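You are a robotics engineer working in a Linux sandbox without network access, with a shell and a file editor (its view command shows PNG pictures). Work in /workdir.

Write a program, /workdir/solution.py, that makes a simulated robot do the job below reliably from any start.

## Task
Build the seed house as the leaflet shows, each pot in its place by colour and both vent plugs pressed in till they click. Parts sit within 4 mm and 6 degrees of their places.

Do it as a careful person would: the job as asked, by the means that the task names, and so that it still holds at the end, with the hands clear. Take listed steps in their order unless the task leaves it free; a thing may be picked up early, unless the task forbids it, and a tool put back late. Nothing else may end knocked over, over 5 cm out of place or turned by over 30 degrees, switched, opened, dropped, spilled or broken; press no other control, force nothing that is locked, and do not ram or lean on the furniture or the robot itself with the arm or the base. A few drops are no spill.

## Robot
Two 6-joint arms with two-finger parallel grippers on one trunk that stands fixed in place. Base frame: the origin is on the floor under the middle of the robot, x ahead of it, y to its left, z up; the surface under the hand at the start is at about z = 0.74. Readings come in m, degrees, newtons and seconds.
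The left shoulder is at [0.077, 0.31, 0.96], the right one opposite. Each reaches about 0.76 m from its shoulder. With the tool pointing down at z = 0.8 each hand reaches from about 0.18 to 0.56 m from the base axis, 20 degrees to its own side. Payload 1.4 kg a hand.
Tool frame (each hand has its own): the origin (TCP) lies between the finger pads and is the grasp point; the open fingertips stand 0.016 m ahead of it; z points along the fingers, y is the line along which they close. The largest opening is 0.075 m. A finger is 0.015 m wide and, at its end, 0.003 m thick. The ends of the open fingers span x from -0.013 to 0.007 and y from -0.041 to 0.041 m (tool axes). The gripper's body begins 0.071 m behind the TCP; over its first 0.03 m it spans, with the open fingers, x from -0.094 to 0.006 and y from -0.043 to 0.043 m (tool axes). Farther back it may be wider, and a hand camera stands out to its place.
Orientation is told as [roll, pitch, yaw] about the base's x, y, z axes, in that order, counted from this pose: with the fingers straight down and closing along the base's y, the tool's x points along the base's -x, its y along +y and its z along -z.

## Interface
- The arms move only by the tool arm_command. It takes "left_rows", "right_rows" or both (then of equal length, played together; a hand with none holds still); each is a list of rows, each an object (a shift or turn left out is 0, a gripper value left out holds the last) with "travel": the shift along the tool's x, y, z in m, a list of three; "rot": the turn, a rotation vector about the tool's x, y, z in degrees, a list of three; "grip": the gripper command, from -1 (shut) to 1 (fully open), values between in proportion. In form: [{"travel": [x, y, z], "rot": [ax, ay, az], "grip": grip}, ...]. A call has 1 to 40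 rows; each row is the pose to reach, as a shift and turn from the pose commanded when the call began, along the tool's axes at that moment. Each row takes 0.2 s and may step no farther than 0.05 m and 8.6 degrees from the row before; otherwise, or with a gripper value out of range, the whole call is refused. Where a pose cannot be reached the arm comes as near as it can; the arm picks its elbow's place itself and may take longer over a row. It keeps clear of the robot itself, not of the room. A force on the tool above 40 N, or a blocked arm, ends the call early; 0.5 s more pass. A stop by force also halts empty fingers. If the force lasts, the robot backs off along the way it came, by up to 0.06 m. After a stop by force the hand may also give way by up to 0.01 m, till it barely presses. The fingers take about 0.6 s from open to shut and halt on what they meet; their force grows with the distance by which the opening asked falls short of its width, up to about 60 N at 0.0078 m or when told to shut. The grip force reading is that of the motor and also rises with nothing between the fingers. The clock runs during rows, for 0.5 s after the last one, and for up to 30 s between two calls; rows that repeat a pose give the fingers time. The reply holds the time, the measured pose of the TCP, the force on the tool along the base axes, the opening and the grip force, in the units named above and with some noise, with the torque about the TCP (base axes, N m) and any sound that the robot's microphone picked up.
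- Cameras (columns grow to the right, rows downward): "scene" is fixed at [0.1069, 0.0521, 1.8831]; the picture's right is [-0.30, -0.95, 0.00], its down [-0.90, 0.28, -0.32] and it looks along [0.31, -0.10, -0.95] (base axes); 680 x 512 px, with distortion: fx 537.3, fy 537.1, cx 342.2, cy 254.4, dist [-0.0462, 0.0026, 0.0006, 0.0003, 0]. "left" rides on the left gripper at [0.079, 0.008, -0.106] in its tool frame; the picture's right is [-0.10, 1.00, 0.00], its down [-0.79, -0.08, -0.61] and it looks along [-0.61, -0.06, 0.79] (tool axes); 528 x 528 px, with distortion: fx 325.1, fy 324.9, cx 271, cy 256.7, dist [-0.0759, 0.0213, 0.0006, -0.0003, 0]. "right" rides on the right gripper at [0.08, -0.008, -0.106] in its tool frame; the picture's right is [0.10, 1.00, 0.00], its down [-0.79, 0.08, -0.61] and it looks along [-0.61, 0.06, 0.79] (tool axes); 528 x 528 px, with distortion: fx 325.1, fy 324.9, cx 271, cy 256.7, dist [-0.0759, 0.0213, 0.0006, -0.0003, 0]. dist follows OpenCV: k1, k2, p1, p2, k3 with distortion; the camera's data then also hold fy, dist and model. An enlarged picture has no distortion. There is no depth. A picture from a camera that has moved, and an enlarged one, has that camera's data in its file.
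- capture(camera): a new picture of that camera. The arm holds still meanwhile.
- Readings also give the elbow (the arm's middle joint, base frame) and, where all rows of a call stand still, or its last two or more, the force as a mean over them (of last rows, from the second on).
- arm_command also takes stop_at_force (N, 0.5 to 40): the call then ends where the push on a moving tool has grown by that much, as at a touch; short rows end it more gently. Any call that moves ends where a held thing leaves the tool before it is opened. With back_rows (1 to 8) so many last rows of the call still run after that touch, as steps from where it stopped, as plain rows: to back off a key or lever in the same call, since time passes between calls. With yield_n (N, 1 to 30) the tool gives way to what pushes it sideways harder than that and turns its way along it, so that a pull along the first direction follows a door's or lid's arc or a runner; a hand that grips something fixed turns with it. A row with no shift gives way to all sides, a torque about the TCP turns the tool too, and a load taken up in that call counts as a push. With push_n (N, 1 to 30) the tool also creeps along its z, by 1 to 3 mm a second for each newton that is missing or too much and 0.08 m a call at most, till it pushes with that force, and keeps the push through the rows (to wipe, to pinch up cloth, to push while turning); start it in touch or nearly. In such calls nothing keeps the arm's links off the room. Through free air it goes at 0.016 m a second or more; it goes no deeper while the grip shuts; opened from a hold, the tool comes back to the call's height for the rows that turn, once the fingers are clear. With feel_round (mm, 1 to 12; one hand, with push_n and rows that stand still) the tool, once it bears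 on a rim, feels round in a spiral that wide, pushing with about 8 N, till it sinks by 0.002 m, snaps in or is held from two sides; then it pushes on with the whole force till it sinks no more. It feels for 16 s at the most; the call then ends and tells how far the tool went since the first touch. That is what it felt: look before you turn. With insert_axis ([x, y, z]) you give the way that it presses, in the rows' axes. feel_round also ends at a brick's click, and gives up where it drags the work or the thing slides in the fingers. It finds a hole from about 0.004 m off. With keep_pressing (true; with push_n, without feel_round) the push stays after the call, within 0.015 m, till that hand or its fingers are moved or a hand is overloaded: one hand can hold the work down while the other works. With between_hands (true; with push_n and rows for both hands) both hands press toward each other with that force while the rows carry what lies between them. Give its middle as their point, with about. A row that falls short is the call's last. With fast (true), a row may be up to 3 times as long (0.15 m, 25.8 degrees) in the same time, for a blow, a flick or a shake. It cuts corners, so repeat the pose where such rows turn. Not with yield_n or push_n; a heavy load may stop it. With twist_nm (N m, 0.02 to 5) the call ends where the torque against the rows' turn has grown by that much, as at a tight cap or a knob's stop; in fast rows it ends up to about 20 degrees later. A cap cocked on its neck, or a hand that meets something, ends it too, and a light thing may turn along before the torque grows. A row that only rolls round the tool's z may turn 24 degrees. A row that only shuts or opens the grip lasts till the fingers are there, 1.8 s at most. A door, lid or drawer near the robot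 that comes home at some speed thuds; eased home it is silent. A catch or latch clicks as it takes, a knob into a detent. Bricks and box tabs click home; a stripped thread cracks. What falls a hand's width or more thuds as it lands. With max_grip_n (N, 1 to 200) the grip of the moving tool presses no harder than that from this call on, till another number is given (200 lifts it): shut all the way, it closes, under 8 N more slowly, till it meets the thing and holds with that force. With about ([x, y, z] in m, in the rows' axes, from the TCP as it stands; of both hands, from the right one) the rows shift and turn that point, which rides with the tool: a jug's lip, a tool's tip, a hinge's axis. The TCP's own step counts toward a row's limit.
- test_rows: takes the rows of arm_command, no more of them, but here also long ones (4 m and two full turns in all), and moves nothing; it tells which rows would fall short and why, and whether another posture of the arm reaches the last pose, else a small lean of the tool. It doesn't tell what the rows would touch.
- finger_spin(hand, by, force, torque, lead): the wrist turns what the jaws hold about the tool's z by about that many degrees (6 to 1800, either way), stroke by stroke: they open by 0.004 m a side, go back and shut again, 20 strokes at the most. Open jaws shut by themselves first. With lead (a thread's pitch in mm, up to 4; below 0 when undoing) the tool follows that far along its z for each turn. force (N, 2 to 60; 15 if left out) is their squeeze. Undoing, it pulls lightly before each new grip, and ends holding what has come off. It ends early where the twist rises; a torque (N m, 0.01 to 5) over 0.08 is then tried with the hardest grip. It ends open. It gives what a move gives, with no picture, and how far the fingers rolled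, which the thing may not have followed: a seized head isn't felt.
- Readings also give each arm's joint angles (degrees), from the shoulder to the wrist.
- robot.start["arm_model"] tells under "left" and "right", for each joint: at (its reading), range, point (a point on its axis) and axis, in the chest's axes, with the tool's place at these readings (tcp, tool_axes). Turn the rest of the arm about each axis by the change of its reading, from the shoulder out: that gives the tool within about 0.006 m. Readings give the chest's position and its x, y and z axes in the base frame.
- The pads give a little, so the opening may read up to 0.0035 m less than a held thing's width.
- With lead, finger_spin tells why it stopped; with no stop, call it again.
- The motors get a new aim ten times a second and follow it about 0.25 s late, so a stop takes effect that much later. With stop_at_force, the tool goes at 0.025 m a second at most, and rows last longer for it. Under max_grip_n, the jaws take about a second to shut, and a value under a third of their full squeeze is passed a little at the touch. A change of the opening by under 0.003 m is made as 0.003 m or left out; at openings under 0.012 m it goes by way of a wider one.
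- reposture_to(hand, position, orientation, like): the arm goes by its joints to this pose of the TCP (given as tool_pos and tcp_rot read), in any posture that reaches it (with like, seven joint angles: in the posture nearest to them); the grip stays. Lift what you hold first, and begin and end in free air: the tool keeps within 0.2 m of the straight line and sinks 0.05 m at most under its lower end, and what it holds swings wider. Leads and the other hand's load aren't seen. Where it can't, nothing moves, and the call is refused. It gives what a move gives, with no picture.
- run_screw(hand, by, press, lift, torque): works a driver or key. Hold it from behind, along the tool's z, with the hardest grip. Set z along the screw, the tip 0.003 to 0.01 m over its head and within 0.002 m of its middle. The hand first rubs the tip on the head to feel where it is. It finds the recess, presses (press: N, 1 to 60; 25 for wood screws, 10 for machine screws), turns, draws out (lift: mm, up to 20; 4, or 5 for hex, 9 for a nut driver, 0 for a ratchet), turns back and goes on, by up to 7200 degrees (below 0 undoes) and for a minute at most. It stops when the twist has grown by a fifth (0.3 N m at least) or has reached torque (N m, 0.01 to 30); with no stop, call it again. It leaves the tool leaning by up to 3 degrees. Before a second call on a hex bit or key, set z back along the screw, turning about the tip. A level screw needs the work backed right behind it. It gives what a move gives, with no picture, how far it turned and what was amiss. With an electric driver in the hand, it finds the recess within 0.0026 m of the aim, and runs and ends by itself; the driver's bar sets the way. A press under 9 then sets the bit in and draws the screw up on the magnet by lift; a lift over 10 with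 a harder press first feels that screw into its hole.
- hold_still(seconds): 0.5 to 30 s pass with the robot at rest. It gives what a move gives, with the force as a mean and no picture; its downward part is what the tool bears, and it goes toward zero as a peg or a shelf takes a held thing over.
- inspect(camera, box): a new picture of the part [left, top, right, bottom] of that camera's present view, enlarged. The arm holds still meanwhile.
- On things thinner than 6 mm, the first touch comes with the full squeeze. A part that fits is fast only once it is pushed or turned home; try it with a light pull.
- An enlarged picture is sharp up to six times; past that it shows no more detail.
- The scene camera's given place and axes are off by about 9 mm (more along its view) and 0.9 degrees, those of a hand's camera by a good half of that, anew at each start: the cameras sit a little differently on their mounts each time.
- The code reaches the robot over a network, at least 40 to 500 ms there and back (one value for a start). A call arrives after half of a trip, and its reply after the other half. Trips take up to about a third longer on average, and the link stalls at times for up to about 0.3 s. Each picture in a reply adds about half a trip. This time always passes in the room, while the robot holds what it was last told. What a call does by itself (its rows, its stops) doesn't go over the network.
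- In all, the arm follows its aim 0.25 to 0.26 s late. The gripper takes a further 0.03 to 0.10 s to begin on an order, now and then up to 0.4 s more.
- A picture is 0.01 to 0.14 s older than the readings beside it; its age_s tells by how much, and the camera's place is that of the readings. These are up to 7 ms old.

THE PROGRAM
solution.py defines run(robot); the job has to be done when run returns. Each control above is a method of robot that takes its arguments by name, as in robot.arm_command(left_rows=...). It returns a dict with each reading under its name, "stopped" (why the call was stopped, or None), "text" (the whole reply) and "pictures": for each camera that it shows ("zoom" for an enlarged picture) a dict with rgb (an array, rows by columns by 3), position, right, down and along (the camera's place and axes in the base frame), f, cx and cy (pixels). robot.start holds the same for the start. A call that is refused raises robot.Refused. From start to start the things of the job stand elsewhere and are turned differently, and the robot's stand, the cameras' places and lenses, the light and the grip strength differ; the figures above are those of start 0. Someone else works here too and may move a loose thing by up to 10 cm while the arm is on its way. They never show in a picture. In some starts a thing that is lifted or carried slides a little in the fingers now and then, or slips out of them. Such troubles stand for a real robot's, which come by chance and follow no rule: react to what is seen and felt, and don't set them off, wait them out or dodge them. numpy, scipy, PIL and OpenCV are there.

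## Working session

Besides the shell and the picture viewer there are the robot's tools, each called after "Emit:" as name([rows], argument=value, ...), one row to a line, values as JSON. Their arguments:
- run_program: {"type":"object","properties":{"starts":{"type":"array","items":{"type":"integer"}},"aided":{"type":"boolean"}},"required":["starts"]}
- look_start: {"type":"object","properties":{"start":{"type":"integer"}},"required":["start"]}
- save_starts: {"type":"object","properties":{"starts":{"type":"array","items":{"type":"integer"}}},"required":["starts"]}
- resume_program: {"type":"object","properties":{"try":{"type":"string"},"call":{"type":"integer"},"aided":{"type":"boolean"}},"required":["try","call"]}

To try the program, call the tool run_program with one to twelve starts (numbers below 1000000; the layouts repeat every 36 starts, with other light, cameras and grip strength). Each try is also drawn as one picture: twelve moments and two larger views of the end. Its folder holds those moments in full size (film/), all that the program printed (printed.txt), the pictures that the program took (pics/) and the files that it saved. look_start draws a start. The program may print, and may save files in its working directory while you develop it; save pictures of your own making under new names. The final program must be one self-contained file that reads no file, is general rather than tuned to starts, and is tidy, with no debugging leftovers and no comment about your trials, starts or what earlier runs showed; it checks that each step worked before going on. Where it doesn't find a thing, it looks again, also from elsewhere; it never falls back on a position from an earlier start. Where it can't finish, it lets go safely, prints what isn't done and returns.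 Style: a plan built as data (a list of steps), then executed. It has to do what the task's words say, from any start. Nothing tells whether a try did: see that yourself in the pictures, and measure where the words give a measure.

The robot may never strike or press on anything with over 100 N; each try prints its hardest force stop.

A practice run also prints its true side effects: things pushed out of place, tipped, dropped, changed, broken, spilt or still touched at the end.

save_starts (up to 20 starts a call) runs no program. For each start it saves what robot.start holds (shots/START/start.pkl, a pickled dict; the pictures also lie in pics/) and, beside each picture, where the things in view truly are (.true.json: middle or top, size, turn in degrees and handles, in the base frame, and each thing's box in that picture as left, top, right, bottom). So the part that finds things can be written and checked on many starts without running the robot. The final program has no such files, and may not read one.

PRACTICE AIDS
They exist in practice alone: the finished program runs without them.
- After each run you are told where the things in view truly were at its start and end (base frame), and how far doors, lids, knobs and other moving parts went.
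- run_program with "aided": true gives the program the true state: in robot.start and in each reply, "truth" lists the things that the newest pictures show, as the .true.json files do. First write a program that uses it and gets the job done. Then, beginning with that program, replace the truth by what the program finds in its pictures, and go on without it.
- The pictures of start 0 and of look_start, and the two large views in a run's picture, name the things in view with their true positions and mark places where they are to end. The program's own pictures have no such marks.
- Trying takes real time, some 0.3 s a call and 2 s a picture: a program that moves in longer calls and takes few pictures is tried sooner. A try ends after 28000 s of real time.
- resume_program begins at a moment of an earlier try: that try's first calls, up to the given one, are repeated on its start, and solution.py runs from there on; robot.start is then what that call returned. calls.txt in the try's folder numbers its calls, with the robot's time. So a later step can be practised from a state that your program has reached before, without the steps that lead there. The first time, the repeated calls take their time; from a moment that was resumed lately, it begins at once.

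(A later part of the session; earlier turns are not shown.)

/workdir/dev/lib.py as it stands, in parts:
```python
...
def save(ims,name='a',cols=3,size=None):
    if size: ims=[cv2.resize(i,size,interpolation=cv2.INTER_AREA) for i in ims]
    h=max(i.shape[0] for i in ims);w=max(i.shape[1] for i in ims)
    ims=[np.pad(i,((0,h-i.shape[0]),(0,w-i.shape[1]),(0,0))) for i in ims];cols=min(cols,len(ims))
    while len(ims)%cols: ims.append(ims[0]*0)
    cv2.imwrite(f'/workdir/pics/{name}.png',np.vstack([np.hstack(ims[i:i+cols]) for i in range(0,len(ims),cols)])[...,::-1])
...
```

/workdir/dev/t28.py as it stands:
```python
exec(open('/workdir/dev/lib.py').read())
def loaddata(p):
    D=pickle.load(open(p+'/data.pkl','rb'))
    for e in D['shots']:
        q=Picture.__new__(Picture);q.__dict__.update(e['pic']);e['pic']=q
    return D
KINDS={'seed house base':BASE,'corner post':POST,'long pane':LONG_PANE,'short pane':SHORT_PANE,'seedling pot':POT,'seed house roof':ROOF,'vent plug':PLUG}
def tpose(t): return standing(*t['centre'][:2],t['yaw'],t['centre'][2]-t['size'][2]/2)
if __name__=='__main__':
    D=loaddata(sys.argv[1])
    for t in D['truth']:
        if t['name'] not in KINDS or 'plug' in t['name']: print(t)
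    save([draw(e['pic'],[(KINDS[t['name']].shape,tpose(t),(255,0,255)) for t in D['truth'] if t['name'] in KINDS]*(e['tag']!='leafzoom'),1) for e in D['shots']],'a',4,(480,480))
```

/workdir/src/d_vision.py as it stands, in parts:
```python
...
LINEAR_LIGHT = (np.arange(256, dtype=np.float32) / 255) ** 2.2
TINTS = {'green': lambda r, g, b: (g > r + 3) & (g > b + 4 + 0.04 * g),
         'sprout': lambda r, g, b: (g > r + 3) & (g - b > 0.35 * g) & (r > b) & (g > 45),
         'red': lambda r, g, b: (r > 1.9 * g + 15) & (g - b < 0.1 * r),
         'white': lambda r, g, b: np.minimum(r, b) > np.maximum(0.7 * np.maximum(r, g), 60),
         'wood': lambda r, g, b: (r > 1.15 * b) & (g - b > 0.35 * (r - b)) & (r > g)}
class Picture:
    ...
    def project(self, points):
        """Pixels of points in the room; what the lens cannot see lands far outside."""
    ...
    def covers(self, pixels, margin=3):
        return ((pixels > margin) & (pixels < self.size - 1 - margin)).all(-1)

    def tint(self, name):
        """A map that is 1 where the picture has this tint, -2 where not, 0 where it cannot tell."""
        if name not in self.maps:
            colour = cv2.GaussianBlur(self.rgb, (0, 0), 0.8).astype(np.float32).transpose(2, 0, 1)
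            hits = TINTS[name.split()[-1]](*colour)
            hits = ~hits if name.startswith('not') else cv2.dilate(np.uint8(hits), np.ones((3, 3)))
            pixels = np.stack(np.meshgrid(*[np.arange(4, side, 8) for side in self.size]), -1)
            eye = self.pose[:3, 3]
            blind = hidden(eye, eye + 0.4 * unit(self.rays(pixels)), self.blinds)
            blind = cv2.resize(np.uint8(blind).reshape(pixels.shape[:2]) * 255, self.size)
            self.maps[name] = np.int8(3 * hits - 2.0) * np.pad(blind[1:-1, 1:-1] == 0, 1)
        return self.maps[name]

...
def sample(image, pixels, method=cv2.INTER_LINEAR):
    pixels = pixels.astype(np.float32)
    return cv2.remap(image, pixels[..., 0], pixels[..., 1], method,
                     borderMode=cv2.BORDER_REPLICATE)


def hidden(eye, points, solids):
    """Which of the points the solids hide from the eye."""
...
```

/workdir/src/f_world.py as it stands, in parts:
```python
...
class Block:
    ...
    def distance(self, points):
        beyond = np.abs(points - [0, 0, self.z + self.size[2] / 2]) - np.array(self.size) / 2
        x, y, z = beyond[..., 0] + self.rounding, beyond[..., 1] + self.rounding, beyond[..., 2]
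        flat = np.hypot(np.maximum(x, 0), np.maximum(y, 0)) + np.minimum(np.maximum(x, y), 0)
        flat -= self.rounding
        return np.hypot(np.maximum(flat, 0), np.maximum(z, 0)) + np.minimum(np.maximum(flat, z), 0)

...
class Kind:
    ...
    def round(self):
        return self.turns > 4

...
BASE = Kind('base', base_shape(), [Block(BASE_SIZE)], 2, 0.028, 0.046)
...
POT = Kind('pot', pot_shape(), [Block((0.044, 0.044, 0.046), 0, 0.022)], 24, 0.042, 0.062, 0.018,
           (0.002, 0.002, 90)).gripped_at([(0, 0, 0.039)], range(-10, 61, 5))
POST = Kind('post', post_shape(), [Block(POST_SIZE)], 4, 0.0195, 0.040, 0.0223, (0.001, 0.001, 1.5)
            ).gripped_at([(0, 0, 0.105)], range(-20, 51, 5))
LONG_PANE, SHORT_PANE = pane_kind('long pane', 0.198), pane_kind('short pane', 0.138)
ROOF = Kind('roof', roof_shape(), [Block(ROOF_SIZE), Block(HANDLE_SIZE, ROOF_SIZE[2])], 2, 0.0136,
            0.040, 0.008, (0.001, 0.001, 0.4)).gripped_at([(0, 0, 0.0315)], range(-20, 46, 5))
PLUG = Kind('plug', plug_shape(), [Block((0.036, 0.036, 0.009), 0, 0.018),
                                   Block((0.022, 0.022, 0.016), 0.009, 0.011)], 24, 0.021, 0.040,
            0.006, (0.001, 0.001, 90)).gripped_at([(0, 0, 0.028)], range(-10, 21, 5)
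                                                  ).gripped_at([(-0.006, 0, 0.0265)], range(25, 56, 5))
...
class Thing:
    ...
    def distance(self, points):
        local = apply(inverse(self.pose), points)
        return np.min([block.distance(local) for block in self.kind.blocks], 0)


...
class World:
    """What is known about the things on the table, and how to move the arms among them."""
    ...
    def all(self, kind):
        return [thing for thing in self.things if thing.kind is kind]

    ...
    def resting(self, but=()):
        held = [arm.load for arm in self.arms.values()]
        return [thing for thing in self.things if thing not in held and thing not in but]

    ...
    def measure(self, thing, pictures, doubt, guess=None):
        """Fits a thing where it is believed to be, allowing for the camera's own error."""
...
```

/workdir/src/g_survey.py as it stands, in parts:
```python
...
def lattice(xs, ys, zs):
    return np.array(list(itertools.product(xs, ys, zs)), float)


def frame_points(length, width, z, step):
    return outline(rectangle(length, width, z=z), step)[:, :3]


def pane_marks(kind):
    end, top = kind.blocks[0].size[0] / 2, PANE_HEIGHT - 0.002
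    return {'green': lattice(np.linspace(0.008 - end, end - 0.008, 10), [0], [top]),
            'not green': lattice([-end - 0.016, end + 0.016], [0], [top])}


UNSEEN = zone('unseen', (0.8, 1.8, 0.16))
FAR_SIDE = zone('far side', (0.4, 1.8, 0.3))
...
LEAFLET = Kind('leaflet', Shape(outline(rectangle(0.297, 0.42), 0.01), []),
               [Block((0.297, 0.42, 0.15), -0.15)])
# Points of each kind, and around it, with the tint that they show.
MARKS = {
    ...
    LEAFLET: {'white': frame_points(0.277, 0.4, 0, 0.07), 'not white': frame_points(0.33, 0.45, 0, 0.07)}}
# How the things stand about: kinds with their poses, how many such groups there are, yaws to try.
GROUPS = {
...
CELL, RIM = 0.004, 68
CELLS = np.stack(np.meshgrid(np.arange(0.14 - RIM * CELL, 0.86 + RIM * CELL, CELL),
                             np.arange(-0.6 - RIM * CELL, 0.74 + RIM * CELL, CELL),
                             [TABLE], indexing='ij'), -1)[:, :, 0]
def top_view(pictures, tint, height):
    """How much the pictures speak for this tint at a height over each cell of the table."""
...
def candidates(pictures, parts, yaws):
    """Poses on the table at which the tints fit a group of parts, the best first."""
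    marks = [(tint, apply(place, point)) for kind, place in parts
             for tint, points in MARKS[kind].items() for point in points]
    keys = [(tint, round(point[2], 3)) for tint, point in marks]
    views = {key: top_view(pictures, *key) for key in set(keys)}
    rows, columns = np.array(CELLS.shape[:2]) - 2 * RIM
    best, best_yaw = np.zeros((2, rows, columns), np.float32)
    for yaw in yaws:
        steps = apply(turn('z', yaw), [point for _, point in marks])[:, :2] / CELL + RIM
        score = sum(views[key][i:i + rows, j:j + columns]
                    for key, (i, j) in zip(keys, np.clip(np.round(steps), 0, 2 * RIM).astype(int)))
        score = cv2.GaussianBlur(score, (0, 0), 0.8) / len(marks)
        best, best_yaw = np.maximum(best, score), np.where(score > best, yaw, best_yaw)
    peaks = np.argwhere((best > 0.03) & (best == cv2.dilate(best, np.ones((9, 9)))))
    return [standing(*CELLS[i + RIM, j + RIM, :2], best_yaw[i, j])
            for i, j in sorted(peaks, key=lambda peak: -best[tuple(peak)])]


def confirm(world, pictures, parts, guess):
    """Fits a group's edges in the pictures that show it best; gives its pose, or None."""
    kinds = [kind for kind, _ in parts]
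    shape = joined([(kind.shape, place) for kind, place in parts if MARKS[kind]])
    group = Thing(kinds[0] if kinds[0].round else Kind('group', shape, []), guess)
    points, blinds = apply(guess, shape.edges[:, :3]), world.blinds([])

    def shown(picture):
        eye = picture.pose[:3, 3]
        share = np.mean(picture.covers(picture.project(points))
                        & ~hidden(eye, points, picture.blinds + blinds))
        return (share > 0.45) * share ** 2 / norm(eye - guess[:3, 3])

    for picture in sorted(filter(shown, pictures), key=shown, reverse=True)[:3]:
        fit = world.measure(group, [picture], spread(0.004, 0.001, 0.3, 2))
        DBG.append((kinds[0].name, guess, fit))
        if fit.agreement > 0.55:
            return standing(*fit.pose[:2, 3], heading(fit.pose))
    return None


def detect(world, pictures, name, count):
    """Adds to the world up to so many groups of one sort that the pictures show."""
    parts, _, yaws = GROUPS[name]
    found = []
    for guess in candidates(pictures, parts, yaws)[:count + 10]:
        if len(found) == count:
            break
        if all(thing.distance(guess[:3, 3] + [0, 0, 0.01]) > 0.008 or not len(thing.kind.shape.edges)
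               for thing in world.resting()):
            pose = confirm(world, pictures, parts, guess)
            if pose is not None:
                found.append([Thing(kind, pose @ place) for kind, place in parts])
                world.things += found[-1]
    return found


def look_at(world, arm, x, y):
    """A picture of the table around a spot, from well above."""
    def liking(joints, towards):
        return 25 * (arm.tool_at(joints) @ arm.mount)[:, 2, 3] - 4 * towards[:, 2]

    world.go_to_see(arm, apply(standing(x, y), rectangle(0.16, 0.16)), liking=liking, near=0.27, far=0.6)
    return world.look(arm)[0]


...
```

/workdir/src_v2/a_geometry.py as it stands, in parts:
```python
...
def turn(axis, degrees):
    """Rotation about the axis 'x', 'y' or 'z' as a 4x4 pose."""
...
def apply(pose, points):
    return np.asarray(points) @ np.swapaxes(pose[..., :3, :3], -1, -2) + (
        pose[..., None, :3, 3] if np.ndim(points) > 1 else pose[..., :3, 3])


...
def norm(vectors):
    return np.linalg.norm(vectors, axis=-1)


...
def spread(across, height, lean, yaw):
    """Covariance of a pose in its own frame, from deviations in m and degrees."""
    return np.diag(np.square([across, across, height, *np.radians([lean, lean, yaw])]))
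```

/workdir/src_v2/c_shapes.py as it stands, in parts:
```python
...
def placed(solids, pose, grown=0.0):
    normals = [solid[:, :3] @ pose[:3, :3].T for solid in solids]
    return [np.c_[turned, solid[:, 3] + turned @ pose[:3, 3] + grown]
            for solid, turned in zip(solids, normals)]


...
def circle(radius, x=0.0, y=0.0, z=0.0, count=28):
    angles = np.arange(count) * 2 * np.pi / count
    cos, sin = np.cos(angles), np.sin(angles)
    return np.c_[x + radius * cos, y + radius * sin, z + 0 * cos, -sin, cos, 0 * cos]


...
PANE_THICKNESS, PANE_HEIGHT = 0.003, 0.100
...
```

```bash
cd /workdir && python3 - <<'E'
s=open('src/d_vision.py').read()
s=s.replace("-2 where not, 0 where it cannot tell","-1 where not, 0 where it cannot tell")
s=s.replace('''            hits = TINTS[name.split()[-1]](*colour)
            hits = ~hits if name.startswith('not') else cv2.dilate(np.uint8(hits), np.ones((3, 3)))
''','''            hits = cv2.dilate(np.uint8(TINTS[name](*colour)), np.ones((3, 3)))
''').replace("np.int8(3 * hits - 2.0)","np.int8(2 * hits - 1.0)")
s=s.replace("""         'sprout': lambda r, g, b: (g > r + 3) & (g - b > 0.35 * g) & (r > b) & (g > 45),\n""","")
s=s.replace("(g > r + 3) & (g > b + 4 + 0.04 * g)","(g > 0.96 * r + 3) & (g > b + 4 + 0.06 * g)")
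open('src/d_vision.py','w').write(s)
s=open('src/g_survey.py').read()
a=s.index("def pane_marks");b=s.index("UNSEEN =")
s=s[:a]+'''def ring(radius, z):
    return circle(radius, z=z, count=12)[:, :3]


def pane_marks(kind):
    end, top = kind.blocks[0].size[0] / 2, PANE_HEIGHT - 0.002
    return ('green', lattice(np.linspace(0.008 - end, end - 0.008, 8), [0], [top]),
            np.vstack([lattice([-end - 0.014, end + 0.014], [0], [top]),
                       lattice([0], [-0.018, 0.018], [top])]))


'''+s[b:]
a=s.index("# Points of each kind");b=s.index("# How the things stand")
s=s[:a]+'''# For each kind a tint, points that show it and points around that do not.
MARKS = {
    BASE: ('green', lattice(np.linspace(-0.113, 0.113, 6), np.linspace(-0.083, 0.083, 4), [0.028]),
           frame_points(0.29, 0.23, 0.028, 0.06)),
    ROOF: ('green', np.vstack([frame_points(0.222, 0.155, 0.012, 0.04),
                               lattice([-0.04, 0, 0.04], [0], [0.012])]),
           np.vstack([frame_points(0.27, 0.21, 0.012, 0.06),
                      lattice(np.linspace(-0.08, 0.08, 5), [-0.045, 0.045], [0.012])])),
    POT: ('green', ring(0.007, 0.046), ring(0.024, 0.046)),
    PLUG: ('red', ring(0.009, 0.012), ring(0.03, 0.012)),
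    POST: ('white', np.vstack([lattice([-0.005, 0.005], [-0.005, 0.005], [0.124]), [(0, 0, 0.07)]]),
           lattice([0], [-0.026, 0.026], [0.124])),
    LONG_PANE: pane_marks(LONG_PANE), SHORT_PANE: pane_marks(SHORT_PANE),
    LEAFLET: ('white', frame_points(0.277, 0.4, 0, 0.07), frame_points(0.33, 0.45, 0, 0.07))}
'''+s[b:]
a=s.index("    marks = [(tint");b=s.index("    rows, columns = np.array(CELLS")
s=s[:a]+'''    points, keys, weights = zip(*[
        (point, (MARKS[kind][0], round(point[2], 3)), sign / len(marks) / len(parts))
        for kind, place in parts if kind in MARKS for sign, marks in zip((1, -1), MARKS[kind][1:])
        for point in apply(place, marks)])
    views = {key: top_view(pictures, *key) for key in set(keys)}
'''+s[b:]
a=s.index("        steps = apply(turn('z', yaw)");b=s.index("        best, best_yaw = np.maximum")
s=s[:a]+'''        cells = np.round(apply(turn('z', yaw), points)[:, :2] / CELL).astype(int) + RIM
        score = sum(weight * views[key][i:i + rows, j:j + columns]
                    for key, weight, (i, j) in zip(keys, weights, np.clip(cells, 0, 2 * RIM)))
        score = cv2.GaussianBlur(score, (0, 0), 0.8)
'''+s[b:]
s=s.replace("best > 0.03","best > 0.2").replace("if MARKS[kind]])","if kind in MARKS])")
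a=s.index("    found = []\n    for guess");b=s.index("def look_at")
s=s[:a]+'''    found, tries = [], count + 6
    for guess in candidates(pictures, parts, yaws):
        taken = [thing for thing in world.resting() if len(thing.kind.shape.edges)]
        if all(thing.distance(guess[:3, 3] + [0, 0, 0.01]) > 0.012 for thing in taken):
            pose, tries = confirm(world, pictures, parts, guess), tries - 1
            if pose is not None:
                found.append([Thing(kind, pose @ place) for kind, place in parts])
                world.things += found[-1]
        if len(found) == count or not tries:
            break
    return found


'''+s[b:]
s=s.replace("if fit.agreement > 0.55:","if fit.agreement > 0.5:")
open('src/g_survey.py','w').write(s)
E
sed -i 's/>\.55/>.5/g; s/<=\.55/<=.5/g' dev/t36.py
(OMP_NUM_THREADS=1 python3 dev/t36.py $(seq 0 11) > /tmp/o1 2>&1 & OMP_NUM_THREADS=1 python3 dev/t36.py $(seq 12 23) > /tmp/o2 2>&1; wait; cat /tmp/o1 /tmp/o2 | cut -c1-230 | sed 's/ | / /g')
```

```text
0 first 1 0.93 base 1 0.96 leaflet 1 0.97 roof 1 0.90 rack 1 0.57 holder 1 0.80 pots 6 0.78 plugs 2 0.59 err 8 t 5
1 first 1 0.94 base 1 0.97 leaflet 1 0.68 roof 1 0.86 rack 1 0.71 holder 1 0.74 pots 6 0.76 plugs 2 0.70 err 18 t 5
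2 first 1 0.99 base 1 0.95 leaflet 1 1.00 roof 1 0.89 rack 1 0.60 holder 1 0.81 pots 6 0.65 plugs 2 0.62 err 11 t 5
3 first 1 0.98 base 1 0.87 leaflet 1 0.95 roof 1 0.90 rack 1 0.66 holder 1 0.73 pots 6 0.80 plugs 2 0.55 err 11 t 5
4 first 1 0.98 base 1 0.92 leaflet 1 0.73 roof 1 0.89 rack 1 0.56 holder 1 0.78 pots 6 0.62 plugs 2 0.52 err 17 t 5
5 first 1 0.96 base 1 0.95 leaflet 1 0.71 roof 1 0.91 rack 1 0.76 holder 1 0.85 pots 6 0.76 plugs 2 0.58 err 10 t 5
6 first 1 0.95 base 1 0.97 leaflet 1 0.74 roof 1 0.85 rack 1 0.71 holder 1 0.79 pots 6 0.67 plugs 2 0.53 err 14 t 5
7 first 1 0.97 base 1 0.95 leaflet 1 0.57 roof 1 0.73 rack 1 0.58 holder 1 0.63 pots 6 0.61 rej0.30,0.38,0.36 plugs 2 0.54 rej0.44,0.48 err 10 t 5
8 first 1 0.90 base 1 0.93 leaflet 1 0.97 roof 1 0.87 rack 1 0.68 holder 1 0.77 pots 6 0.79 plugs 2 0.52 err 25 t 5
9 first 1 0.98 base 1 0.97 leaflet 1 0.95 roof 1 0.81 rack 1 0.78 holder 1 0.84 pots 6 0.51 rej0.47 plugs 2 0.59 rej0.47,0.50 err 27 t 5
10 first 1 0.98 base 1 0.97 leaflet 1 0.70 roof 1 0.93 rack 1 0.65 holder 1 0.90 pots 6 0.86 plugs 2 0.63 err 13 t 5
11 first 1 0.96 base 1 0.99 leaflet 1 0.98 roof 1 0.82 rack 1 0.82 holder 1 0.82 pots 6 0.71 plugs 2 0.59 err 17 t 5
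12 first 1 0.90 base 1 0.89 leaflet 1 0.88 roof 1 0.75 rack 1 0.62 holder 1 0.73 pots 6 0.51 rej0.43,0.43,0.42,0.46,0.43,0.38,0.32,0.44 plugs 2 0.56 err 68 t 5
13 first 1 0.92 base 1 0.97 leaflet 1 1.00 roof 1 0.95 rack 1 0.65 holder 1 0.73 pots 6 0.73 plugs 2 0.52 err 9 t 4
14 first 1 0.96 base 1 0.95 leaflet 1 0.75 roof 1 0.87 rack 1 0.73 holder 1 0.81 pots 6 0.75 rej0.44,0.42,0.38,0.44,0.30,0.25,0.30,0.23,0.36,0.28,0.27 plugs 2 0.58 rej0.48,0.49 err 6 t 5
15 first 1 0.94 base 1 0.91 leaflet 1 1.00 roof 1 0.93 rack 1 0.65 holder 1 0.70 pots 6 0.77 plugs 2 0.63 err 6 t 5
16 first 1 0.99 base 1 0.96 leaflet 1 0.94 roof 1 0.83 rack 1 0.81 holder 1 0.96 pots 6 0.76 plugs 2 0.61 rej0.47,0.44 err 10 t 5
17 first 1 0.92 base 1 0.95 leaflet 1 0.68 roof 1 0.85 rack 1 0.69 holder 1 0.81 pots 6 0.51 rej0.49 plugs 2 0.63 err 8 t 5
18 first 1 0.94 base 1 0.99 leaflet 1 0.75 roof 1 0.82 rack 1 0.67 holder 1 0.93 pots 6 0.55 plugs 2 0.59 err 6 t 4
19 first 1 0.99 base 1 0.94 leaflet 1 1.00 roof 1 0.77 rack 1 0.80 holder 1 0.83 pots 6 0.78 plugs 2 0.53 rej0.49 err 5 t 5
20 first 1 0.95 base 1 0.97 leaflet 1 0.77 roof 1 0.86 rack 1 0.75 holder 1 0.84 pots 6 0.58 plugs 2 0.56 err 8 t 4
21 first 0 0.44 base 1 0.90 leaflet 1 0.72 roof 1 0.92 rack 1 0.70 holder 1 0.70 pots 6 0.57 plugs 2 0.56 rej0.50 err 10 t 6
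22 first 1 0.98 base 1 0.98 leaflet 1 0.89 roof 1 0.93 rack 1 0.73 holder 1 0.82 pots 6 0.77 plugs 2 0.52 err 9 t 4
23 first 1 0.97 base 1 0.97 leaflet 1 0.68 roof 1 0.93 rack 1 0.69 holder 1 0.79 pots 6 0.77 plugs 2 0.64 err 7 t 5
```

```bash
cd /workdir && cat > dev/t37.py <<'E'
exec(open('/workdir/dev/t28.py').read().split("if __name__")[0])
class FakeRobot:
    def __init__(s,n): s.start=pickle.load(open(f'/workdir/shots/{n%36}/start.pkl','rb'))
def paint(picture,pose):
    wall=np.vstack([circle(r,z=z,count=24)[:,:3] for r,z in((.0211,.0462),(.0222,.043),(.0222,.039),(.0202,.028),(.019,.02))])
    points=apply(pose,wall);points=points[~hidden(picture.pose[:3,3],points,placed(POT.shape.solids,pose))]
    return np.median(sample(picture.rgb,picture.project(points)[None])[0],0)
rows=[];tiles=[]
for s in range(24):
    D=loaddata(glob.glob(f'runs/03[01]_start{s}')[0]);P=[e['pic'] for e in D['shots'] if e['tag']=='survey'];W=World(FakeRobot(s))
    for n,pose in pickle.load(open(f'dev/found{s}.pkl','rb')):
        if n!='pot': continue
        pts=apply(pose,POT.shape.edges[:,:3])
        ps=[p for p in P if (p.covers(p.project(pts))&~hidden(p.pose[:3,3],pts,p.blinds)).mean()>.9]
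        for p in sorted(ps,key=lambda p:norm(p.pose[:3,3]-pose[:3,3]))[:2]:
            f=W.measure(Thing(POT,pose),[p],spread(.004,.001,.3,2))
            if f.agreement>.6:
                c=paint(p,f.pose);rows.append(np.r_[s,c]);u=p.project(f.pose[:3,3]+[0,0,.03]);tiles.append(cv2.getRectSubPix(p.rgb,(60,60),tuple(u)))
rows=np.array(rows);r,g,b=rows[:,1:].T;hue=np.degrees(np.arctan2(np.sqrt(3)*(g-b),2*r-g-b))
print(len(rows),np.sort(hue).round().astype(int).tolist())
o=np.argsort(hue);save([tiles[i] for i in o],'a',25)
E
python3 dev/t37.py
```

```text
252 [-155, -152, -151, -149, -145, -143, -142, -141, -139, -139, -138, -137, -137, -137, -136, -135, -134, -134, -133, -133, -132, -132, -132, -132, -131, -130, -130, -130, -130, -130, -130, -129, -128, -128, -128, -127, -127, -127, -126, -126, -126, -126, -126, -126, -125, -125, -125, -125, -124, -124, -124, -124, -124, -123, -123, -123, -122, -122, -121, -120, -120, -120, -120, -119, -118, -116, -114, -114, -114, -113, -113, -111, -109, -108, -107, -105, -102, -98, -97, -30, -26, 16, 16, 16, 16, 16, 16, 16, 16, 17, 17, 17, 17, 17, 17, 17, 17, 17, 17, 17, 18, 18, 18, 18, 18, 18, 18, 18, 18, 18, 19, 19, 19, 19, 19, 19, 19, 19, 20, 20, 20, 20, 20, 20, 20, 20, 20, 20, 20, 20, 20, 20, 20, 20, 20, 21, 21, 21, 21, 21, 21, 21, 21, 21, 21, 21, 22, 22, 22, 22, 22, 22, 23, 23, 23, 23, 23, 24, 24, 26, 26, 29, 31, 34, 35, 37, 37, 39, 40, 41, 41, 41, 42, 42, 42, 42, 42, 42, 42, 42, 42, 42, 42, 43, 43, 43, 43, 44, 44, 44, 44, 44, 44, 44, 44, 44, 44, 44, 44, 45, 45, 45, 45, 46, 46, 46, 46, 46, 47, 47, 47, 47, 47, 47, 47, 47, 47, 47, 47, 47, 47, 47, 47, 47, 47, 47, 48, 48, 48, 48, 48, 48, 48, 48, 49, 49, 49, 49, 49, 50, 50, 50, 50, 50, 50, 51, 52, 56, 56, 113, 164, 180]
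```

View /workdir/pics/a.png

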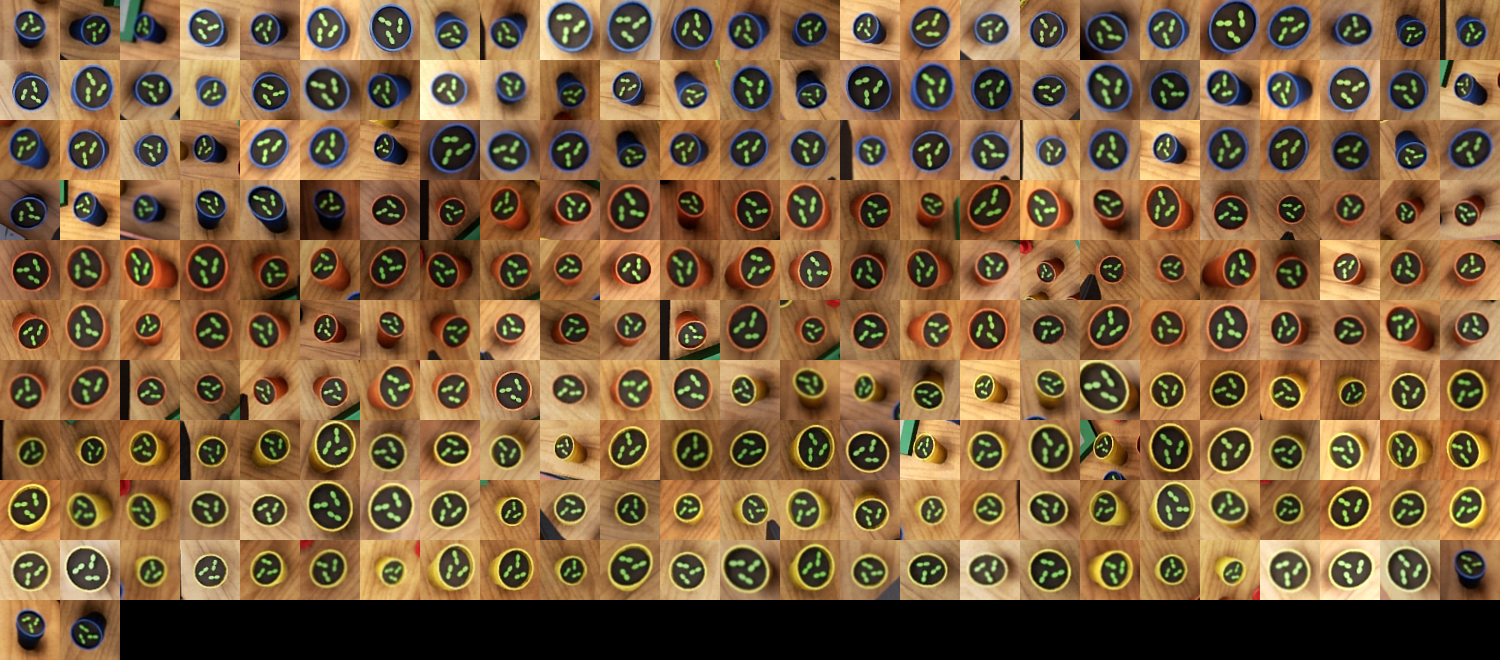

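```bash
cd /workdir; ls; ls src dev; wc -l src/*.py; cat dev/mk.sh; cat dev/harness.py; cat dev/lib.py
```

```text
dev
pics
runs
shots
solution.py
src
src_old
src_v2
start0
dev:
dims.py
e1.py
e2.py
e3.py
e4.py
fits.pkl
fits2.pkl
found0.pkl
found1.pkl
found10.pkl
found11.pkl
found12.pkl
found13.pkl
found14.pkl
found15.pkl
found16.pkl
found17.pkl
found18.pkl
found19.pkl
found2.pkl
found20.pkl
found21.pkl
found22.pkl
found23.pkl
found3.pkl
found4.pkl
found5.pkl
found6.pkl
found7.pkl
found8.pkl
found9.pkl
harness.py
k0.py
kin0.py
layouts.pkl
layouts.py
leaf0.py
lib.py
lin.pkl
mk.sh
montage.py
ortho.py
plot.py
reach.py
t1.py
t10.py
t11.py
t12.py
t13.py
t14.py
t15.py
t16.py
t17.py
t18.py
t19.py
t2.py
t20.py
t21.py
t22.py
t23.py
t24.py
t25.py
t26.py
t27.py
t28.py
t29.py
t3.py
t30.py
t31.py
t32.py
t33.py
t34.py
t35.py
t36.py
t37.py
t4.py
t5.py
t6.py
t7.py
t8.py
t9.py
v0.py
x1.py
x10.py
x11.py
x12.py
x2.py
x3.py
x4.py
x5.py
x6.py
x7.py
x8.py
x9.py
xfer.py

src:
a_geometry.py
b_kinematics.py
c_shapes.py
d_vision.py
e_arm.py
f_world.py
g_survey.py
h_skills.py
   95 src/a_geometry.py
   65 src/b_kinematics.py
  196 src/c_shapes.py
  195 src/d_vision.py
  233 src/e_arm.py
  296 src/f_world.py
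  157 src/g_survey.py
  216 src/h_skills.py
 1453 total
#!/bin/bash
cd /workdir; cat src/[a-y]_*.py dev/harness.py "$@" > solution.py; python3 -c "import ast;ast.parse(open('solution.py').read())"
import pickle,time,json,sys,os
np.set_printoptions(precision=2,suppress=True,linewidth=170)
LOG=[]
def truth(robot,name): return [t for t in robot.start['truth'] if t['name']==name]
def tpose(t): return standing(*t['centre'][:2],t['yaw'],t['centre'][2]-t['size'][2]/2)
def keep(arm,pic,tag,**k):
    pic.maps={};LOG.append(dict(tag=tag,side=arm.side,pic=pic,tool=arm.tool,read=arm.read,aim=arm.aim,opening=arm.opening,**k))
def dump():
    pickle.dump([{k:(vars(v) if k=='pic' else v) for k,v in e.items()} for e in LOG],open('log.pkl','wb'))
def mm(T): return (untwist(T)*np.r_[[1000]*3,[57.3]*3]).round(1)
def say(*a): print(*a)
VERBOSE=False
def log_only(*a): print(*a,file=open('fits.txt','a'))
_fit_pose=fit_pose
def fit_pose(pictures,shape,guess,doubt,blinds=()):
    fit=_fit_pose(pictures,shape,guess,doubt,blinds)
    name=next((v.name for v in globals().values() if isinstance(v,Kind) and v.shape is shape),'?')
    (say if VERBOSE else log_only)('   fit',name,round(fit.agreement,2),fit.points,mm(inverse(guess)@fit.pose),'#%d'%len(LOG),'call',CALLS[0])
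    for p in pictures:
        q=Picture.__new__(Picture);q.__dict__.update(vars(p));q.maps={}
        LOG.append(dict(tag=name,pic=q,kind=name,guess=guess,fit=fit.pose,agreement=fit.agreement))
    return fit
KINDS={'seed house base':BASE,'corner post':POST,'long pane':LONG_PANE,'short pane':SHORT_PANE,'seedling pot':POT,'seed house roof':ROOF,'vent plug':PLUG}
def save_state(W,name):
    st=dict(arms={h:{k:v for k,v in vars(a).items() if k not in('robot','load')} for h,a in W.arms.items()},load={h:W.things.index(a.load) if a.load else None for h,a in W.arms.items()},
        things=[(t.kind.name,t.kind.blocks[0].size,t.pose,t.colour,t.built_in) for t in W.things],calls=CALLS[0])
    pickle.dump(st,open(name+'.pkl','wb'));log_only('STATE',name,'call',CALLS[0])
def load_state(robot,path):
    st=pickle.load(open(path,'rb'));W=World(robot);K={k.name:k for k in KINDS.values()}
    W.things=[Thing(K.get(n) or fixture(n,sz),p,c,b) for n,sz,p,c,b in st['things']];CALLS[0]=st['calls'];W.base=W.all(BASE)[0]
    for h,a in W.arms.items():
        a.__dict__.update(st['arms'][h]);a.load=None if st['load'][h] is None else W.things[st['load'][h]]
    return W
CALLS=[0]
class Counted:
    def __init__(s,r): s.r=r;s.start=r.start;s.Refused=r.Refused
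    def __getattr__(s,k):
        f=getattr(s.r,k)
        def g(**kw):
            CALLS[0]+=1;r=f(**kw)
            odd=[l for l in r['text'].split('\n') if l and not l.startswith(('left_','right_','chest','time_s','left joints','right joints'))] if k not in('capture','inspect') else []
            if odd or r['stopped']: print('  !',CALLS[0],k,r['stopped'],odd,{x:r[x] for x in r if not x.startswith(('left','right','chest','time','text','pictures','stopped','truth'))})
            return r
        return g

FORCES=[]
_send=Arm.send
def send_logged(self,*a,**k):
    r=_send(self,*a,**k);h=self.side;FORCES.append((h,self.aim.copy(),self.read.copy(),self.reply[h+'_force'],self.reply[h+'_wrist_torque'],self.reply['stopped']))
    pickle.dump(FORCES,open('forces.pkl','wb'));return r
Arm.send=send_logged

def traced(name,show):
    f=globals()[name]
    def g(*a,**k):
        r=f(*a,**k);show(r,*a,**k);return r
    globals()[name]=g
def _watch(name):
    f=globals()[name]
    def g(world,arm,seat):
        o=f(world,arm,seat)
        def observe(d):
            old=arm.in_hand;mouth,inside=o(d);say('  obs',mm(inverse(mouth)@arm.load.pose),'new',mm(inverse(old)@arm.in_hand)[:3],'miss',miss(arm,arm.joints,mouth).round(1),'IN' if inside else '',CALLS[0]);return mouth,inside
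        return observe
    globals()[name]=g
for n in('post_watcher','roof_watcher','own_watcher'): _watch(n)
traced('dip',lambda r,arm,h:say('  dip',arm.reply[arm.side+'_force']))
import glob,pickle,time,json,sys,os
for _f in sorted(glob.glob('/workdir/src/[a-y]_*.py')): exec(compile(open(_f).read(),_f,'exec'))
np.set_printoptions(precision=3,suppress=True,linewidth=170)
def draw(pic,items,s=2,im=None):
    if im is None: im=cv2.resize(pic.rgb,None,fx=s,fy=s,interpolation=cv2.INTER_CUBIC)
    for shape,pose,col in items:
        e=visible_edges(pic,shape,pose,())
        if len(e)==0: continue
        for u,v in pic.project(apply(pose,e[:,:3])): cv2.circle(im,(int(((u+.5)*s-.5)*16),int(((v+.5)*s-.5)*16)),14,col,-1,cv2.LINE_AA,4)
    return im
def save(ims,name='a',cols=3,size=None):
    if size: ims=[cv2.resize(i,size,interpolation=cv2.INTER_AREA) for i in ims]
    h=max(i.shape[0] for i in ims);w=max(i.shape[1] for i in ims)
    ims=[np.pad(i,((0,h-i.shape[0]),(0,w-i.shape[1]),(0,0))) for i in ims];cols=min(cols,len(ims))
    while len(ims)%cols: ims.append(ims[0]*0)
    cv2.imwrite(f'/workdir/pics/{name}.png',np.vstack([np.hstack(ims[i:i+cols]) for i in range(0,len(ims),cols)])[...,::-1])
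def loadlog(path):
    L=pickle.load(open(path+'/log.pkl','rb'))
    for e in L:
        if 'pic' in e:
            p=Picture.__new__(Picture);p.__dict__.update(e['pic']);e['pic']=p
    return L
```

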